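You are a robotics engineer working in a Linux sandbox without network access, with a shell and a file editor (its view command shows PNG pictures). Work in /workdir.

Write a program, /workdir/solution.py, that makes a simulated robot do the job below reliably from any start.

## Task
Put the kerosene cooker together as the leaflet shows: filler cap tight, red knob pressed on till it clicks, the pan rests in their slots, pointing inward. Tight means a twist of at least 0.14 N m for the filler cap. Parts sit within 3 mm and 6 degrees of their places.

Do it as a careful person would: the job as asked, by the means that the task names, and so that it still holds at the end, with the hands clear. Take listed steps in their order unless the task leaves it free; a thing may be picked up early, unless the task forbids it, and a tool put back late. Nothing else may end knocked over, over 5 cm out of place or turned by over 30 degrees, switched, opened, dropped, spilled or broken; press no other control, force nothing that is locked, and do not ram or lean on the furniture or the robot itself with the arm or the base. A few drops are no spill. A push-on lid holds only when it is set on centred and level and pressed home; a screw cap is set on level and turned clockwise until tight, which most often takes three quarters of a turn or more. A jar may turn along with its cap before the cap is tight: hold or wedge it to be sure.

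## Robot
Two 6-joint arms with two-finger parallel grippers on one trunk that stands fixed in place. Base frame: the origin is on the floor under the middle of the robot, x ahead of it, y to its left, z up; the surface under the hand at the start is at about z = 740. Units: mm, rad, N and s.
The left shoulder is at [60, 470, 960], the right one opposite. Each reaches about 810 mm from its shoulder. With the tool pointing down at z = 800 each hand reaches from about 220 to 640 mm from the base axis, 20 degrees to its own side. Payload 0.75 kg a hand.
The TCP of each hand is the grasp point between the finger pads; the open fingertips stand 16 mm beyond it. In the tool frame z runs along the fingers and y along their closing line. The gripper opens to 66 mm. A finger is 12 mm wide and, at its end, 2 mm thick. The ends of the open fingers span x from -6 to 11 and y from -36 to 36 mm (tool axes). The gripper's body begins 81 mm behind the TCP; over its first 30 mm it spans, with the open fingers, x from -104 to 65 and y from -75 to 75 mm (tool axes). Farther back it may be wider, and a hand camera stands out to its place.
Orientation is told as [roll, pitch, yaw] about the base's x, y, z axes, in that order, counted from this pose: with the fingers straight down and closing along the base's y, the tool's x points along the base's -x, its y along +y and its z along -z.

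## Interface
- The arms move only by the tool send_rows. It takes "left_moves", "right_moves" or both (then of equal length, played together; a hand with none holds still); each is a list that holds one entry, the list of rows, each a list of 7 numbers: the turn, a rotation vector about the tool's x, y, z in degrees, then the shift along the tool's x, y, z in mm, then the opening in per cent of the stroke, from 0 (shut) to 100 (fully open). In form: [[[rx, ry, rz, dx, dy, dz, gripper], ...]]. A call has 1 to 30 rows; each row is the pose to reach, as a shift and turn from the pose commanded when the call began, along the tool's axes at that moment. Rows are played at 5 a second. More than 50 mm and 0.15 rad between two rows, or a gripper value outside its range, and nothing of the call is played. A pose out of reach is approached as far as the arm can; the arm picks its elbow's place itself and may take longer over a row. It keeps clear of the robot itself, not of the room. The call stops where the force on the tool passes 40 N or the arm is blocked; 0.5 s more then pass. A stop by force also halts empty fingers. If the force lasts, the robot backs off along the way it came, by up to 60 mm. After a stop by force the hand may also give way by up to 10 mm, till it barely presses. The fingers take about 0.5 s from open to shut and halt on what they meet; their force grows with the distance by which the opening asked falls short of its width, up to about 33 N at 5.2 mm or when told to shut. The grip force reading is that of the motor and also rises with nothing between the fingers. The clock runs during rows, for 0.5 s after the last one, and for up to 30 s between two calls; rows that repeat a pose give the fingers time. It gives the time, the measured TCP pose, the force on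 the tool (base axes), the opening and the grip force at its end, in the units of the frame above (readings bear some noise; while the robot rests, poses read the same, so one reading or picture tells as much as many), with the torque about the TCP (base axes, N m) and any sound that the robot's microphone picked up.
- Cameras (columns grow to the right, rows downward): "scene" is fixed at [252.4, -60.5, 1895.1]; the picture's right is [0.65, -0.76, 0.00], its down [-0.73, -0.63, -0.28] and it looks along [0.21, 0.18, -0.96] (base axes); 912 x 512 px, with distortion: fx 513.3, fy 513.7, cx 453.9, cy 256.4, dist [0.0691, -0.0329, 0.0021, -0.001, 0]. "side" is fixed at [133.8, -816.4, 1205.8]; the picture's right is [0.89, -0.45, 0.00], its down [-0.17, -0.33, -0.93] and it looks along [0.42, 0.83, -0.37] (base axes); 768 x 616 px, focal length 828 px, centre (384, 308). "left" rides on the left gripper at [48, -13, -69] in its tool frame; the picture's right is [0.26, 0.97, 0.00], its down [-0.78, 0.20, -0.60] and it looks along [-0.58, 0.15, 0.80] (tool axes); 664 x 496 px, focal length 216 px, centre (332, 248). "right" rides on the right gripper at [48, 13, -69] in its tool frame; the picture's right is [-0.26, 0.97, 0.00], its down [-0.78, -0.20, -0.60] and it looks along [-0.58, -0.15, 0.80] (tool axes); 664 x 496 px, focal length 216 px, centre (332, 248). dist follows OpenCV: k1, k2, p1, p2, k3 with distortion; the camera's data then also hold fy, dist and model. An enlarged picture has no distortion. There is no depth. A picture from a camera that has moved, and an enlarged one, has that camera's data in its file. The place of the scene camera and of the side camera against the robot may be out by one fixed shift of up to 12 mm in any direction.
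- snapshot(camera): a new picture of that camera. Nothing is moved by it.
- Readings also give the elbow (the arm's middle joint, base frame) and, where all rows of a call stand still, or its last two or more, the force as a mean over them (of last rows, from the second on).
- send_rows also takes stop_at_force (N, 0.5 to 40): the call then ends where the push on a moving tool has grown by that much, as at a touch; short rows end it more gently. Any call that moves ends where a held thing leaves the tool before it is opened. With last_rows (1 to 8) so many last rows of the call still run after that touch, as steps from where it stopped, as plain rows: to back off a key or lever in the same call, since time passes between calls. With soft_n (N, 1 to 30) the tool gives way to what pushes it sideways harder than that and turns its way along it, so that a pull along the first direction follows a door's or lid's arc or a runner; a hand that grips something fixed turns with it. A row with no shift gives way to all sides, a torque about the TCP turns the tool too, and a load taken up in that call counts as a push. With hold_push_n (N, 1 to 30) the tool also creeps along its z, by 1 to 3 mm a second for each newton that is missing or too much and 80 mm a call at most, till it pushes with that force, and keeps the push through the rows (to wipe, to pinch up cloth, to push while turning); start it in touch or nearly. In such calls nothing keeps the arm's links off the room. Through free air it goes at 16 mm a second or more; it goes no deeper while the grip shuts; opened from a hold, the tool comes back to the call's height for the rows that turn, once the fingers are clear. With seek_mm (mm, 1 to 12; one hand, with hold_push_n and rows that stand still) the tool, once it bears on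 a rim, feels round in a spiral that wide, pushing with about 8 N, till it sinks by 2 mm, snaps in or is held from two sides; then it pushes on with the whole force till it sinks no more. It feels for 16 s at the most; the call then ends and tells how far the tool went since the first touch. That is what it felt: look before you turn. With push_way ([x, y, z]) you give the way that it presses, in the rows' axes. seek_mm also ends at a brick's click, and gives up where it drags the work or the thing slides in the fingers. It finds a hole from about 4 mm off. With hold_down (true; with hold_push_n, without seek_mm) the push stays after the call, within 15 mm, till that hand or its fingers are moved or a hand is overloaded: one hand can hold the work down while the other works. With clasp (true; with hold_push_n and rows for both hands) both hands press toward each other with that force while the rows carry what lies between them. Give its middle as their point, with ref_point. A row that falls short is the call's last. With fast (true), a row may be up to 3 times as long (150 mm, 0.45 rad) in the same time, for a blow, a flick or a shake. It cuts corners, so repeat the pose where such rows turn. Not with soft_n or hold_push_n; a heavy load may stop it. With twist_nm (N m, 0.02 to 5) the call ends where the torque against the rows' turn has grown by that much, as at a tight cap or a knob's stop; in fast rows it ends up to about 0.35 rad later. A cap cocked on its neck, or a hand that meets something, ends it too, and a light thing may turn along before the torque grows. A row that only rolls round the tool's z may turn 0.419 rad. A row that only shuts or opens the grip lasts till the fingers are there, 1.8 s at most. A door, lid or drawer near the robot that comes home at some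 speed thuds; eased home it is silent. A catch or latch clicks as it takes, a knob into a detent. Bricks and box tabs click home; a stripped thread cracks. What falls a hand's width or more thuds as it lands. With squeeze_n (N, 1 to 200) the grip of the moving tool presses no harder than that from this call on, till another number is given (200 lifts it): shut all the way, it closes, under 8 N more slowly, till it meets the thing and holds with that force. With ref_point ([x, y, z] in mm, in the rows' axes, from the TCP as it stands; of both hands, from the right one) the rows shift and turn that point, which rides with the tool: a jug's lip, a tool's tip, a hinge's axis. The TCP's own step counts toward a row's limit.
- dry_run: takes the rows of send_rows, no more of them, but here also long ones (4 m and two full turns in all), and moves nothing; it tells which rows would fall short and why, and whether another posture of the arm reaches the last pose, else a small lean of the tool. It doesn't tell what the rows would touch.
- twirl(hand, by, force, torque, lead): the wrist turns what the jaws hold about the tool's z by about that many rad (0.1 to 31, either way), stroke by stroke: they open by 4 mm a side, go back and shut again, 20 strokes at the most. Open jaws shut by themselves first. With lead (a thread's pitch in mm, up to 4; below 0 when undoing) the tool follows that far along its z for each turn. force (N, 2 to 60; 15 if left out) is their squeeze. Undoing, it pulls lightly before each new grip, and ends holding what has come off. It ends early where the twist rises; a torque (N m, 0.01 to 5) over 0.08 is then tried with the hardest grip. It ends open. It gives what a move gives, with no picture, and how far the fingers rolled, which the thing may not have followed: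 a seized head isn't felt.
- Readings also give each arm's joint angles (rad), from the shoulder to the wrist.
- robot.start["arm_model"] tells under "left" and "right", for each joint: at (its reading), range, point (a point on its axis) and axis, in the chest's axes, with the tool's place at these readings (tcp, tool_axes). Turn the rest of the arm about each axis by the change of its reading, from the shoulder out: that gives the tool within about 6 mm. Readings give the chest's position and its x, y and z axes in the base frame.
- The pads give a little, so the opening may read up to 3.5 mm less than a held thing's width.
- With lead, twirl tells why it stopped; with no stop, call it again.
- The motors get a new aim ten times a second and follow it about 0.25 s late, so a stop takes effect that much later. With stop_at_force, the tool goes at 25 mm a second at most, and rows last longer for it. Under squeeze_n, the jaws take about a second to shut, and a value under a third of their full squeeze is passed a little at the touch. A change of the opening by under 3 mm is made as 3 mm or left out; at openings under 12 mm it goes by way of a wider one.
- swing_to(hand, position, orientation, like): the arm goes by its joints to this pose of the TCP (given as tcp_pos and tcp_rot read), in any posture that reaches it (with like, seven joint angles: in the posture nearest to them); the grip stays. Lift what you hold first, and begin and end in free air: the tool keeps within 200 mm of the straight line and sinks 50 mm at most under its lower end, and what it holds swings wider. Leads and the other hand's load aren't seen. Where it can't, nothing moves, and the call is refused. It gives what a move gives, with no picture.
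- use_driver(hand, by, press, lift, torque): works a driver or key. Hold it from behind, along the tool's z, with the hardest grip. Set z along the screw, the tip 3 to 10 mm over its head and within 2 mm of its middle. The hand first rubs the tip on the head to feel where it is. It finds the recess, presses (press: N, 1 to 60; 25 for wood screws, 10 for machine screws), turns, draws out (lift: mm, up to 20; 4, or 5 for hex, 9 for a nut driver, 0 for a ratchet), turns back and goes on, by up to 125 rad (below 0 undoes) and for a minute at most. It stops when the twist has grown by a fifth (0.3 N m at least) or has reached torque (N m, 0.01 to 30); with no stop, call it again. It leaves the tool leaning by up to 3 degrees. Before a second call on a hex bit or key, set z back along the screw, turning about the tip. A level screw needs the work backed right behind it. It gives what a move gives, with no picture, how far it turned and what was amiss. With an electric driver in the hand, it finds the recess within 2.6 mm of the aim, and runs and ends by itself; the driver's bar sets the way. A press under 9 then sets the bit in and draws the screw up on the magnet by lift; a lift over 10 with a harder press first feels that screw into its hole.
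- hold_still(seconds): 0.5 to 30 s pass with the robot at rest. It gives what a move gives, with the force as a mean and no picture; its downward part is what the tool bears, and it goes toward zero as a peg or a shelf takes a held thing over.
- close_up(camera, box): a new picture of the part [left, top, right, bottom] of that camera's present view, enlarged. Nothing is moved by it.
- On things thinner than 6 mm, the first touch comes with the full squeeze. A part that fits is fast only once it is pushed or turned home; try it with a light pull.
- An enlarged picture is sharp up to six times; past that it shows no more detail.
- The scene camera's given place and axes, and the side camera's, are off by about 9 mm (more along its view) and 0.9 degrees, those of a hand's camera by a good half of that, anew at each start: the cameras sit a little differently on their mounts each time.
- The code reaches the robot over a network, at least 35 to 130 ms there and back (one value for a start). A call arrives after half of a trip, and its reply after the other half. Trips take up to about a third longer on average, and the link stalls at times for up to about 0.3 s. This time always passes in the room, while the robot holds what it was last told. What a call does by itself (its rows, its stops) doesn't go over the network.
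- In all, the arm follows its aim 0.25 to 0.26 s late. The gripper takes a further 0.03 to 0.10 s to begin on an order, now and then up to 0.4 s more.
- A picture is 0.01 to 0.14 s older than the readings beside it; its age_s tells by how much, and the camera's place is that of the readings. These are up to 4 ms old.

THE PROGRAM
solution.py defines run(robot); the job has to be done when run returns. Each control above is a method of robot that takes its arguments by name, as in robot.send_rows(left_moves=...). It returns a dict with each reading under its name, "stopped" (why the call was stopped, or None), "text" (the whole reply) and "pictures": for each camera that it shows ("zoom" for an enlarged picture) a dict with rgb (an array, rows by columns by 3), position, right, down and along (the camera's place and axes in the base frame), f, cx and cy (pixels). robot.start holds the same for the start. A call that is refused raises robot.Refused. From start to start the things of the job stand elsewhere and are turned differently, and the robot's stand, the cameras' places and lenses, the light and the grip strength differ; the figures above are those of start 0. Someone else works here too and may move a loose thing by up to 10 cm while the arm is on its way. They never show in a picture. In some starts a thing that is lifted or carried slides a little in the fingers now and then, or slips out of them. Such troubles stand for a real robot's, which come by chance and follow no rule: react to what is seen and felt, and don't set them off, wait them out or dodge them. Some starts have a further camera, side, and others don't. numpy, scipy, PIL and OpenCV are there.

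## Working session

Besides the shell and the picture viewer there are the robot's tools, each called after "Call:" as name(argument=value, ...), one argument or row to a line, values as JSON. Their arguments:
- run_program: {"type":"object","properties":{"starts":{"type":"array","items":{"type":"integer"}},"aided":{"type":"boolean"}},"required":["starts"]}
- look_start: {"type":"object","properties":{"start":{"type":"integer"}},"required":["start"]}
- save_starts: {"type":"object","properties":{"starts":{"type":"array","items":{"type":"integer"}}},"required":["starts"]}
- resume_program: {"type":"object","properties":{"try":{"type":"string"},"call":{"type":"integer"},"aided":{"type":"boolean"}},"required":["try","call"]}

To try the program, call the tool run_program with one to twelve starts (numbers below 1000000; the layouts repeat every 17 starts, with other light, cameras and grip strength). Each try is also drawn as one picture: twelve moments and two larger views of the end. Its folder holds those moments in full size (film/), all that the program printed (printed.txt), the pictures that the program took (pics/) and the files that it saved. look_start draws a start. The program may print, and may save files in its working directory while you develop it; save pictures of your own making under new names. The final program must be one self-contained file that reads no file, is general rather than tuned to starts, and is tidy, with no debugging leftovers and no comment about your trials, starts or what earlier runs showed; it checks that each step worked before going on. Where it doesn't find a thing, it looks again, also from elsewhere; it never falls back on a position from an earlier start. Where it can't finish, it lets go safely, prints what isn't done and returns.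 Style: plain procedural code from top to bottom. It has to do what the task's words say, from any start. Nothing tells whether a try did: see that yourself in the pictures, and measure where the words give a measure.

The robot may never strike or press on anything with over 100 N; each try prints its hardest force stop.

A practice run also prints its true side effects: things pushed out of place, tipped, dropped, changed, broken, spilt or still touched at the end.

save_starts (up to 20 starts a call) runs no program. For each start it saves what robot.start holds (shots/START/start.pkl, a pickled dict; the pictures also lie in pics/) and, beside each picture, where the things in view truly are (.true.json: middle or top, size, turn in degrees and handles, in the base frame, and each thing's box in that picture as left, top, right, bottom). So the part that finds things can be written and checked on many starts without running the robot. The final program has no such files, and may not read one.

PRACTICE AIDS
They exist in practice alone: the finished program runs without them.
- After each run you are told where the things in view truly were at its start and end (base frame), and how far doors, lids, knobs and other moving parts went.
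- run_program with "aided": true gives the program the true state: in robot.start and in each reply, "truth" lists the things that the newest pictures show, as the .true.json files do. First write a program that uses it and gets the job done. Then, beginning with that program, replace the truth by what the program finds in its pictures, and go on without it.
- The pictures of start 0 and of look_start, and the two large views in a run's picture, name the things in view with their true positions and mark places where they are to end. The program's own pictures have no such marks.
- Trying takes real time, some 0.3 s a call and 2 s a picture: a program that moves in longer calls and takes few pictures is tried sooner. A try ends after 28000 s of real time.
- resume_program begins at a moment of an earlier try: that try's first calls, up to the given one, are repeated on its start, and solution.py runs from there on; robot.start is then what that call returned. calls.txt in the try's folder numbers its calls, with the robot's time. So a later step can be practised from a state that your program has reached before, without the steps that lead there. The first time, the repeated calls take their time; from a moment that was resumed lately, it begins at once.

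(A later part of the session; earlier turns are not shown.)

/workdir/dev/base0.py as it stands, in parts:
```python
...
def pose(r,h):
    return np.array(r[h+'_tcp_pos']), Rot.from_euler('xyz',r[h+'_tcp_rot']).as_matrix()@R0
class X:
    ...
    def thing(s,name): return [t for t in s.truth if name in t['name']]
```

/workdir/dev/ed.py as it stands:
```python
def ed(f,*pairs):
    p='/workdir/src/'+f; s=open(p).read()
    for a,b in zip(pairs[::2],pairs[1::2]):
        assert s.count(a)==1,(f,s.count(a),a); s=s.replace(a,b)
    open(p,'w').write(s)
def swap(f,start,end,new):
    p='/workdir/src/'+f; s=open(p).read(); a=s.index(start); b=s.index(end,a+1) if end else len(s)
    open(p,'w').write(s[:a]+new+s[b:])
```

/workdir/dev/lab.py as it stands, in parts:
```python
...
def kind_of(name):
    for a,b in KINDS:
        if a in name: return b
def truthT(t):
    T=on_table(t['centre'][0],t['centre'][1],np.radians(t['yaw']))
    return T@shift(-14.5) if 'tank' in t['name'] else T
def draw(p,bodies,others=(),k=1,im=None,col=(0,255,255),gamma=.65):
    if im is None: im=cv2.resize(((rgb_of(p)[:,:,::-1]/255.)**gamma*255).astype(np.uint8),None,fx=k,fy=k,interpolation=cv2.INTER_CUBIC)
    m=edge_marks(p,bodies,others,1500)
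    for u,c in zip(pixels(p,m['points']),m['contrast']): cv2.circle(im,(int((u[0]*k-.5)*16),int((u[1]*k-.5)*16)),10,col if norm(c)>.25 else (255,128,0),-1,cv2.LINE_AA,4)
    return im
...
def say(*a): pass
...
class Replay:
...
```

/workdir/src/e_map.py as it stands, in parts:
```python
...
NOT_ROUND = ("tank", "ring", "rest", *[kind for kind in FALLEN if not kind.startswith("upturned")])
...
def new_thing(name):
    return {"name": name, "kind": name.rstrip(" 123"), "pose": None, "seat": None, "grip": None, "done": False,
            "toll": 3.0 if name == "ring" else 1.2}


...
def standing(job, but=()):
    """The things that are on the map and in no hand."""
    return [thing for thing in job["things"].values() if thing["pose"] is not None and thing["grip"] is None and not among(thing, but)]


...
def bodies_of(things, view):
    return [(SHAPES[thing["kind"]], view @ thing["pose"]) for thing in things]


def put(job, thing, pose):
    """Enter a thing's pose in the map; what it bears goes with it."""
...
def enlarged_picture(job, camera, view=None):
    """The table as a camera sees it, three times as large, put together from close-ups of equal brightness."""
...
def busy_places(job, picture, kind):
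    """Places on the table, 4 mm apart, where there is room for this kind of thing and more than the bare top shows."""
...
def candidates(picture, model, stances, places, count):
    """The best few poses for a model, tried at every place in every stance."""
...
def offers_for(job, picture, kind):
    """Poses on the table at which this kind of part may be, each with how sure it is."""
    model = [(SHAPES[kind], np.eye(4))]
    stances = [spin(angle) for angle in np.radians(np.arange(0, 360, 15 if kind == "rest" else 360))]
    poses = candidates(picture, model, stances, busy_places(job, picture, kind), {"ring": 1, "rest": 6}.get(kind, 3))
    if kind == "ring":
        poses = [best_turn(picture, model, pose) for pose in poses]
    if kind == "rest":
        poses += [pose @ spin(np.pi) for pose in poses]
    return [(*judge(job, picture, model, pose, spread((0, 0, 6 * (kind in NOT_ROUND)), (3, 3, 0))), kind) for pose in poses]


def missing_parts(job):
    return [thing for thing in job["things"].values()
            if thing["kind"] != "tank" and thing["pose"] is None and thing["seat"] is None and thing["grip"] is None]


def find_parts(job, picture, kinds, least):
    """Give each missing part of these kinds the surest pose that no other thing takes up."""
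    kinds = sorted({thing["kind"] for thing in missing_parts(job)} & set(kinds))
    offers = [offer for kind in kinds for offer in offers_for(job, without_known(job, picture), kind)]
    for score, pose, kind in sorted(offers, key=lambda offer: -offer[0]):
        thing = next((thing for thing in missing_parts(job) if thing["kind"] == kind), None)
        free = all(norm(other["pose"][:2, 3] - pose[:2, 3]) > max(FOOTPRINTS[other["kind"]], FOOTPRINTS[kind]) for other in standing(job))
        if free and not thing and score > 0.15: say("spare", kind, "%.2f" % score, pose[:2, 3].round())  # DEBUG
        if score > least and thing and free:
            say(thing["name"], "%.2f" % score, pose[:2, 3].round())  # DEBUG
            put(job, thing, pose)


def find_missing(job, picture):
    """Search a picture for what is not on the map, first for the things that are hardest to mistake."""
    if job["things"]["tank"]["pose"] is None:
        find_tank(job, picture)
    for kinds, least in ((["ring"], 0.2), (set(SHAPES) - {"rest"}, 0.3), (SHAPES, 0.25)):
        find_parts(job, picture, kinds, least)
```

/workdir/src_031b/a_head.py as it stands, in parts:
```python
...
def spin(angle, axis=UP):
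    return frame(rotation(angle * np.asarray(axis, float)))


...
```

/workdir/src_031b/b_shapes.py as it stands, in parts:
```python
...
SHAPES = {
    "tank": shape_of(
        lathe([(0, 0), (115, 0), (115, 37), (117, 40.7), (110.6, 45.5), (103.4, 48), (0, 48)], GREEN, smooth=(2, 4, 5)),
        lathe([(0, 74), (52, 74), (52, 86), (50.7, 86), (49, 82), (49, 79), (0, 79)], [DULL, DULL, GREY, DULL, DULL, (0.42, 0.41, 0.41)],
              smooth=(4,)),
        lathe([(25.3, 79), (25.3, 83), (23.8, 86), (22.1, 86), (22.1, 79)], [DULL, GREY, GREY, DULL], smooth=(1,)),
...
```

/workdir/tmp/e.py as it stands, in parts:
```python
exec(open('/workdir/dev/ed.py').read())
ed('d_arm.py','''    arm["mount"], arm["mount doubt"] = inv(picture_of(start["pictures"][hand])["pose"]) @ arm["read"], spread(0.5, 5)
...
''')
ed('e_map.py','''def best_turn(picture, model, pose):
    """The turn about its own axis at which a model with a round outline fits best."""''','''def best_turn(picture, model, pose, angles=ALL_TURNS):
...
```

View /workdir/tmp/m.png

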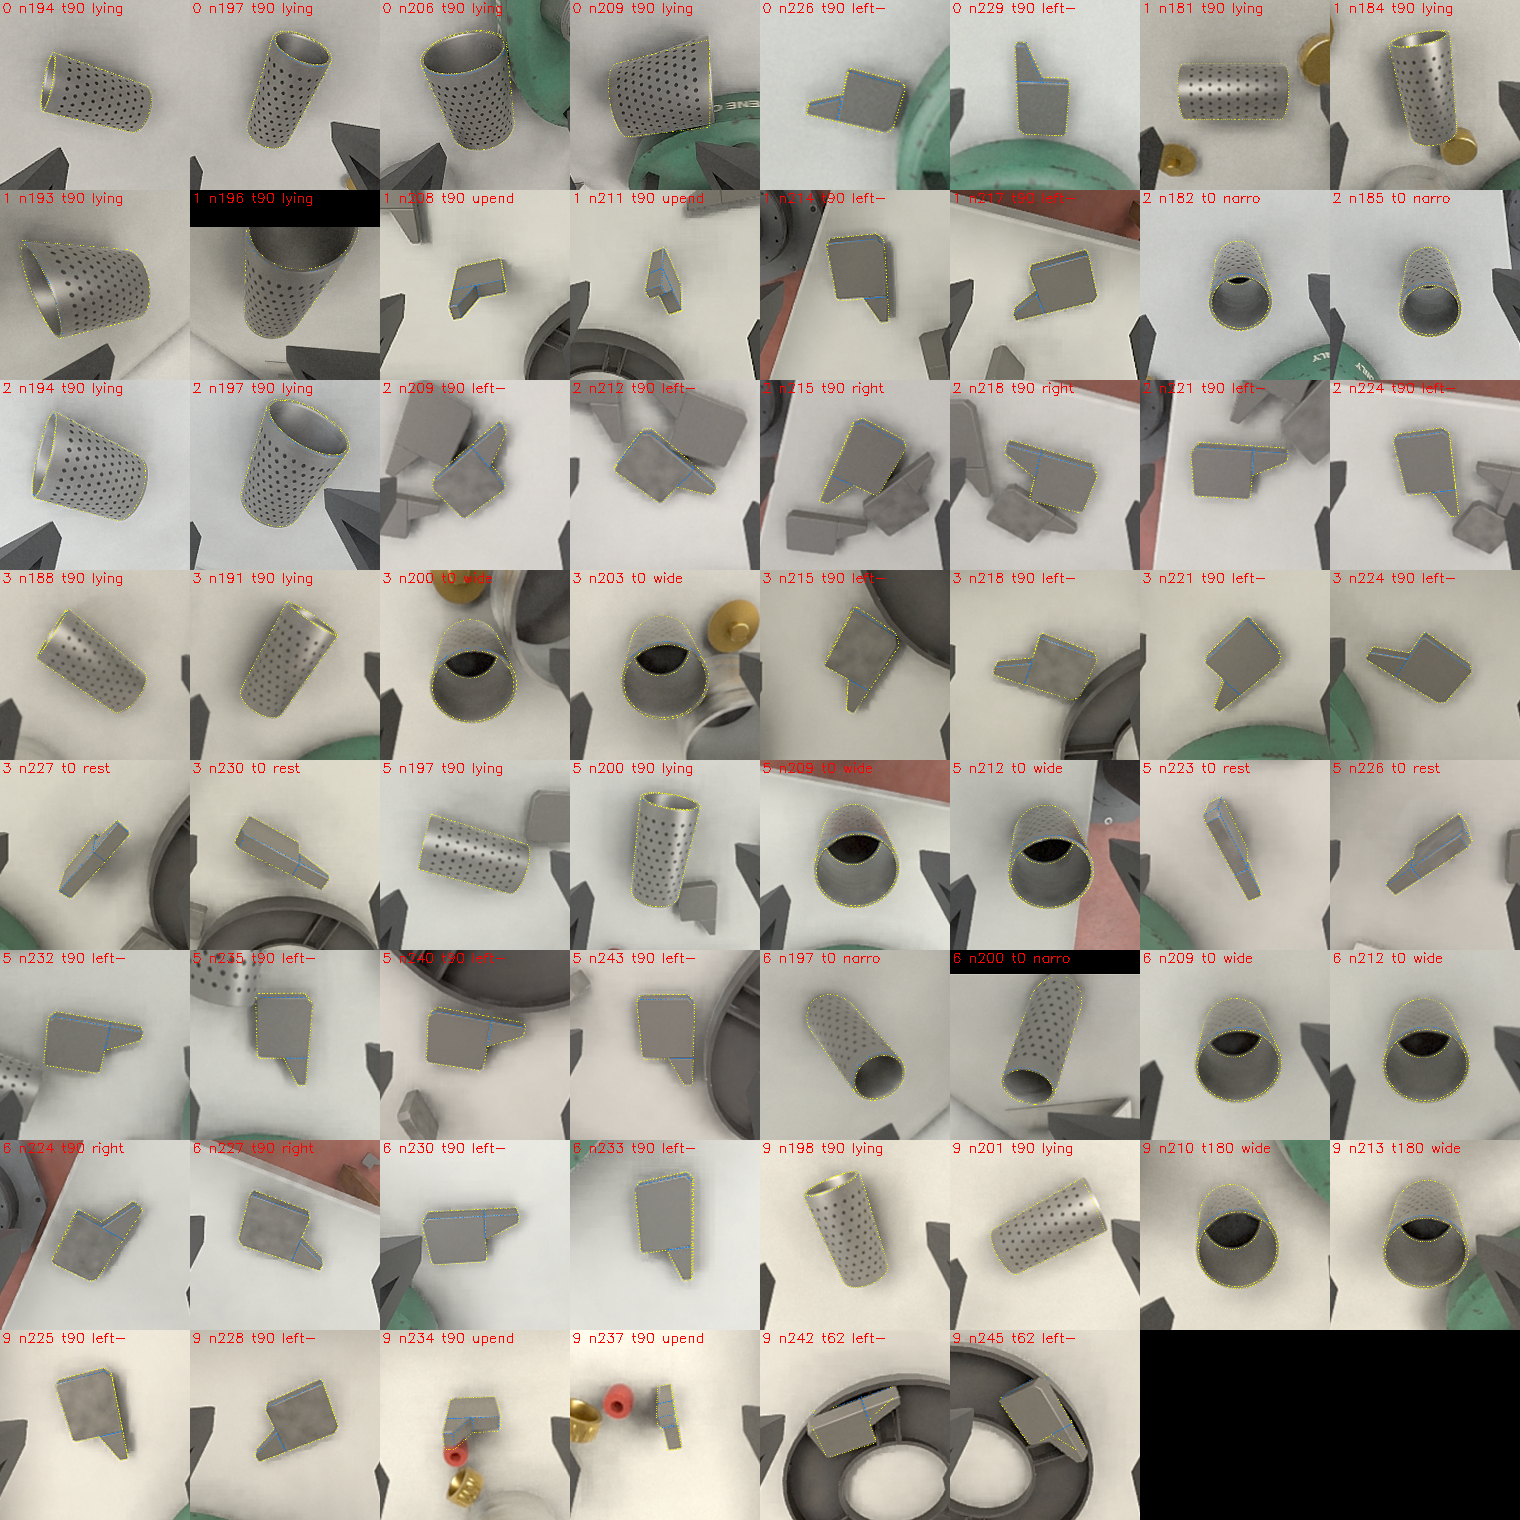

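```bash
cd /workdir; python3 - <<'E'
exec(open('/workdir/dev/ed.py').read())
ed('e_map.py',
'''    return {"name": name, "kind": name.rstrip(" 123"), "pose": None, "seat": None, "grip": None, "done": False,
            "toll": 3.0 if name == "ring" else 1.2}
''','''    kind = name.rstrip(" 123")
    return {"name": name, "kind": kind, "may be": [kind], "pose": None, "seat": None, "grip": None, "done": False,
            "toll": 3.0 if name == "ring" else 1.2}


def suspect(thing):
    """Allow that a part has fallen over."""
    thing["may be"] = [kind for kind in SHAPES if kind.endswith(thing["name"].rstrip(" 123"))]
''',
'''    stances = [spin(angle) for angle in np.radians(np.arange(0, 360, 15 if kind == "rest" else 360))]
    poses = candidates(picture, model, stances, busy_places(job, picture, kind), {"ring": 1, "rest": 6}.get(kind, 3))
''','''    stances = [spin(angle) for angle in np.radians(np.arange(0, 360, 15 if kind in NOT_ROUND[2:] else 360))]
    poses = candidates(picture, model, stances, busy_places(job, picture, kind), {"ring": 1, "rest": 6}.get(kind, 3))
''',
'''    kinds = sorted({thing["kind"] for thing in missing_parts(job)} & set(kinds))
''','''    kinds = sorted({kind for thing in missing_parts(job) for kind in thing["may be"]} & set(kinds))
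''',
'''        thing = next((thing for thing in missing_parts(job) if thing["kind"] == kind), None)
''','''        thing = next((thing for thing in missing_parts(job) if kind in thing["may be"]), None)
''',
'''            say(thing["name"], "%.2f" % score, pose[:2, 3].round())  # DEBUG
            put(job, thing, pose)
''','''            say(kind, "%.2f" % score, pose[:2, 3].round())  # DEBUG
            thing["kind"], thing["pose"] = kind, pose
''',
'''(set(SHAPES) - {"rest"}, 0.3)''','''([kind for kind in SHAPES if "rest" not in kind], 0.3)''')
E
cat > tmp/st2.py <<'E'
exec(open('/workdir/dev/lab.py').read())
for s in map(int,sys.argv[1:]):
    d=f'runs/032_start{s}'; R=Replay(d); R.i=[i for i,e in enumerate(R.log) if e['tag']=='survey'][0]
    st=pickle.load(open(d+'/states.pkl','rb')); job=st[min(st)]; job['robot']=R; t0=time.time()
    p=enlarged_picture(job,'scene',job['scene'])
    tr=[e['reply']['truth'] for e in R.log if e['reply'].get('truth') and e['args'].get('camera')=='scene'][-1]
    for t in job['things'].values():
        t['pose']=None; suspect(t)
    out=[]; say=lambda *a: out.append(a)
    find_missing(job,p); T=[(kind_of(t['name']),t) for t in tr if kind_of(t['name']) and 'leaflet' not in t['name'] and t['centre'][2]>700]
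    off=job['things']['tank']['pose'][:2,3]-truthT([t for k,t in T if k=='tank'][0])[:2,3]
    print('==',s,'%.0fs'%(time.time()-t0),[(a[1],a[2]) for a in out if a[0]=='spare'])
    used=[]
    for k,t in T:
        if k=='tank': continue
        c=np.array(t['centre'][:2])+off; near=[a for a in out if len(a)==3 and norm(a[2]-c)<25]; used+=[id(a) for a in near]
        print('   ',k,t['tilt'],t['centre'],'->',[(a[0],a[1],round(norm(a[2]-c))) for a in near])
    print('    GHOSTS',[a for a in out if len(a)==3 and id(a) not in used])
    im=draw(p,bodies_of(standing(job),p['view'])); cv2.imwrite(f'tmp/s{s}.png',im)
E
(python3 tmp/st2.py 0 1 2 3 > tmp/o1.txt &  python3 tmp/st2.py 5 6 9 > tmp/o2.txt; wait); cat tmp/o1.txt tmp/o2.txt
```

```text
== 0 45s [('lying narrow sleeve', '0.16'), ('lying narrow sleeve', '0.15')]
    narrow sleeve 90 [711.0, -363.0, 760.0] -> [('lying narrow sleeve', '0.30', 3)]
    spreader 0 [748.0, -214.0, 752.0] -> [('spreader', '0.75', 3)]
    wide sleeve 90 [561.0, -8.0, 769.0] -> []
    drum 0 [677.0, -112.0, 780.0] -> [('drum', '0.41', 1)]
    ring 0 [567.0, 431.0, 749.0] -> [('ring', '0.59', 2)]
    rest 90 [510.0, 229.0, 794.0] -> []
    rest 90 [376.0, 135.0, 745.0] -> [('left-side rest', '0.49', 2)]
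    cap 180 [580.0, -281.0, 749.0] -> [('upturned cap', '0.73', 3)]
    knob 85 [447.0, -50.0, 751.0] -> [('lying knob', '0.50', 2)]
    GHOSTS []
== 1 47s []
    narrow sleeve 90 [475.0, -247.0, 760.0] -> [('lying narrow sleeve', '0.40', 1)]
    spreader 0 [519.0, -333.0, 752.0] -> [('spreader', '0.56', 3)]
    wide sleeve 90 [705.0, -86.0, 769.0] -> [('lying wide sleeve', '0.35', 3)]
    drum 180 [566.0, -138.0, 780.0] -> [('drum', '0.55', 2)]
    ring 0 [537.0, 225.0, 749.0] -> [('ring', '0.57', 3)]
    rest 90 [370.0, 244.0, 771.0] -> [('upended rest', '0.37', 3)]
    rest 90 [293.0, 261.0, 745.0] -> [('left-side rest', '0.43', 3)]
    cap 0 [486.0, -177.0, 749.0] -> [('cap', '0.65', 2)]
    GHOSTS []
== 2 38s [('lying wide sleeve', '0.24'), ('lying narrow sleeve', '0.23'), ('lying narrow sleeve', '0.22')]
    narrow sleeve 0 [378.0, -163.0, 777.0] -> [('narrow sleeve', '0.34', 4)]
    spreader 0 [507.0, -301.0, 752.0] -> [('spreader', '0.80', 3)]
    wide sleeve 90 [719.0, -362.0, 769.0] -> [('lying wide sleeve', '0.41', 5)]
    drum 140 [639.0, -752.0, 752.0] -> []
    ring 0 [588.0, 298.0, 749.0] -> [('ring', '0.61', 4)]
    rest 90 [398.0, 205.0, 745.0] -> [('left-side rest', '0.38', 4)]
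    rest 90 [360.0, 210.0, 745.0] -> [('right-side rest', '0.49', 4)]
    rest 90 [355.0, 148.0, 745.0] -> [('left-side rest', '0.50', 4)]
    cap 0 [361.0, -295.0, 749.0] -> [('cap', '0.67', 5)]
    knob 0 [764.0, -347.0, 751.0] -> [('knob', '0.33', 4)]
    GHOSTS []
== 3 41s [('lying wide sleeve', '0.17')]
    narrow sleeve 90 [409.0, -213.0, 760.0] -> [('lying narrow sleeve', '0.28', 1)]
    spreader 0 [455.0, -375.0, 752.0] -> [('spreader', '0.78', 1)]
    wide sleeve 0 [506.0, -413.0, 775.0] -> [('wide sleeve', '0.37', 1)]
    drum 0 [514.0, -332.0, 780.0] -> [('drum', '0.34', 1)]
    ring 0 [595.0, 270.0, 749.0] -> [('ring', '0.58', 1)]
    rest 90 [568.0, 144.0, 745.0] -> [('left-side rest', '0.29', 0)]
    rest 90 [330.0, 162.0, 745.0] -> [('left-side rest', '0.51', 2)]
    rest 0 [470.0, 213.0, 757.0] -> [('rest', '0.44', 2)]
    cap 180 [690.0, -336.0, 749.0] -> [('upturned cap', '0.71', 1)]
    knob 0 [555.0, -241.0, 751.0] -> [('knob', '0.63', 1)]
    GHOSTS []
== 5 45s [('lying cap', '0.28'), ('wide sleeve', '0.18'), ('rest', '0.20'), ('rest', '0.17')]
    narrow sleeve 90 [441.0, -210.0, 760.0] -> []
    spreader 0 [601.0, -343.0, 752.0] -> [('spreader', '0.69', 2)]
    wide sleeve 0 [295.0, -5.0, 775.0] -> [('wide sleeve', '0.35', 1)]
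    drum 0 [690.0, -247.0, 780.0] -> [('drum', '0.42', 1)]
    ring 0 [508.0, 410.0, 749.0] -> [('ring', '0.57', 2)]
    rest 0 [588.0, 229.0, 757.0] -> [('rest', '0.48', 1)]
    rest 90 [445.0, -133.0, 745.0] -> [('left-side rest', '0.51', 2)]
    rest 90 [569.0, 306.0, 745.0] -> [('left-side rest', '0.25', 2)]
    cap 180 [350.0, -161.0, 749.0] -> [('upturned cap', '0.71', 2)]
    knob 180 [554.0, -121.0, 751.0] -> [('knob', '0.36', 0)]
    GHOSTS []
== 6 39s []
    narrow sleeve 0 [726.0, -111.0, 777.0] -> [('narrow sleeve', '0.56', 1)]
    spreader 0 [672.0, -361.0, 752.0] -> []
    wide sleeve 0 [488.0, -510.0, 775.0] -> [('wide sleeve', '0.47', 1)]
    drum 0 [603.0, -331.0, 780.0] -> [('drum', '0.38', 1)]
    ring 0 [534.0, 265.0, 749.0] -> [('ring', '0.62', 1)]
    rest 90 [286.0, 340.0, 745.0] -> [('right-side rest', '0.42', 2)]
    rest 90 [532.0, 47.0, 745.0] -> [('left-side rest', '0.49', 2)]
    cap 178 [403.0, -186.0, 798.0] -> []
    knob 84 [560.0, -124.0, 750.0] -> [('lying knob', '0.29', 0)]
    GHOSTS []
== 9 49s [('wide sleeve', '0.18'), ('lying narrow sleeve', '0.17')]
    narrow sleeve 90 [514.0, -421.0, 760.0] -> [('lying narrow sleeve', '0.52', 4)]
    spreader 0 [291.0, -330.0, 752.0] -> [('spreader', '0.58', 3)]
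    wide sleeve 180 [583.0, -147.0, 775.0] -> [('wide sleeve', '0.45', 1)]
    drum 0 [449.0, -206.0, 780.0] -> [('drum', '0.43', 3)]
    ring 0 [488.0, 334.0, 749.0] -> [('ring', '0.55', 1)]
    rest 90 [315.0, 118.0, 745.0] -> [('left-side rest', '0.72', 2)]
    rest 90 [312.0, -230.0, 771.0] -> [('upended rest', '0.31', 2)]
    rest 62 [418.0, 351.0, 757.0] -> []
    cap 91 [379.0, -245.0, 757.0] -> [('lying cap', '0.44', 3)]
    knob 180 [345.0, -248.0, 751.0] -> [('knob', '0.54', 3)]
    GHOSTS []
```

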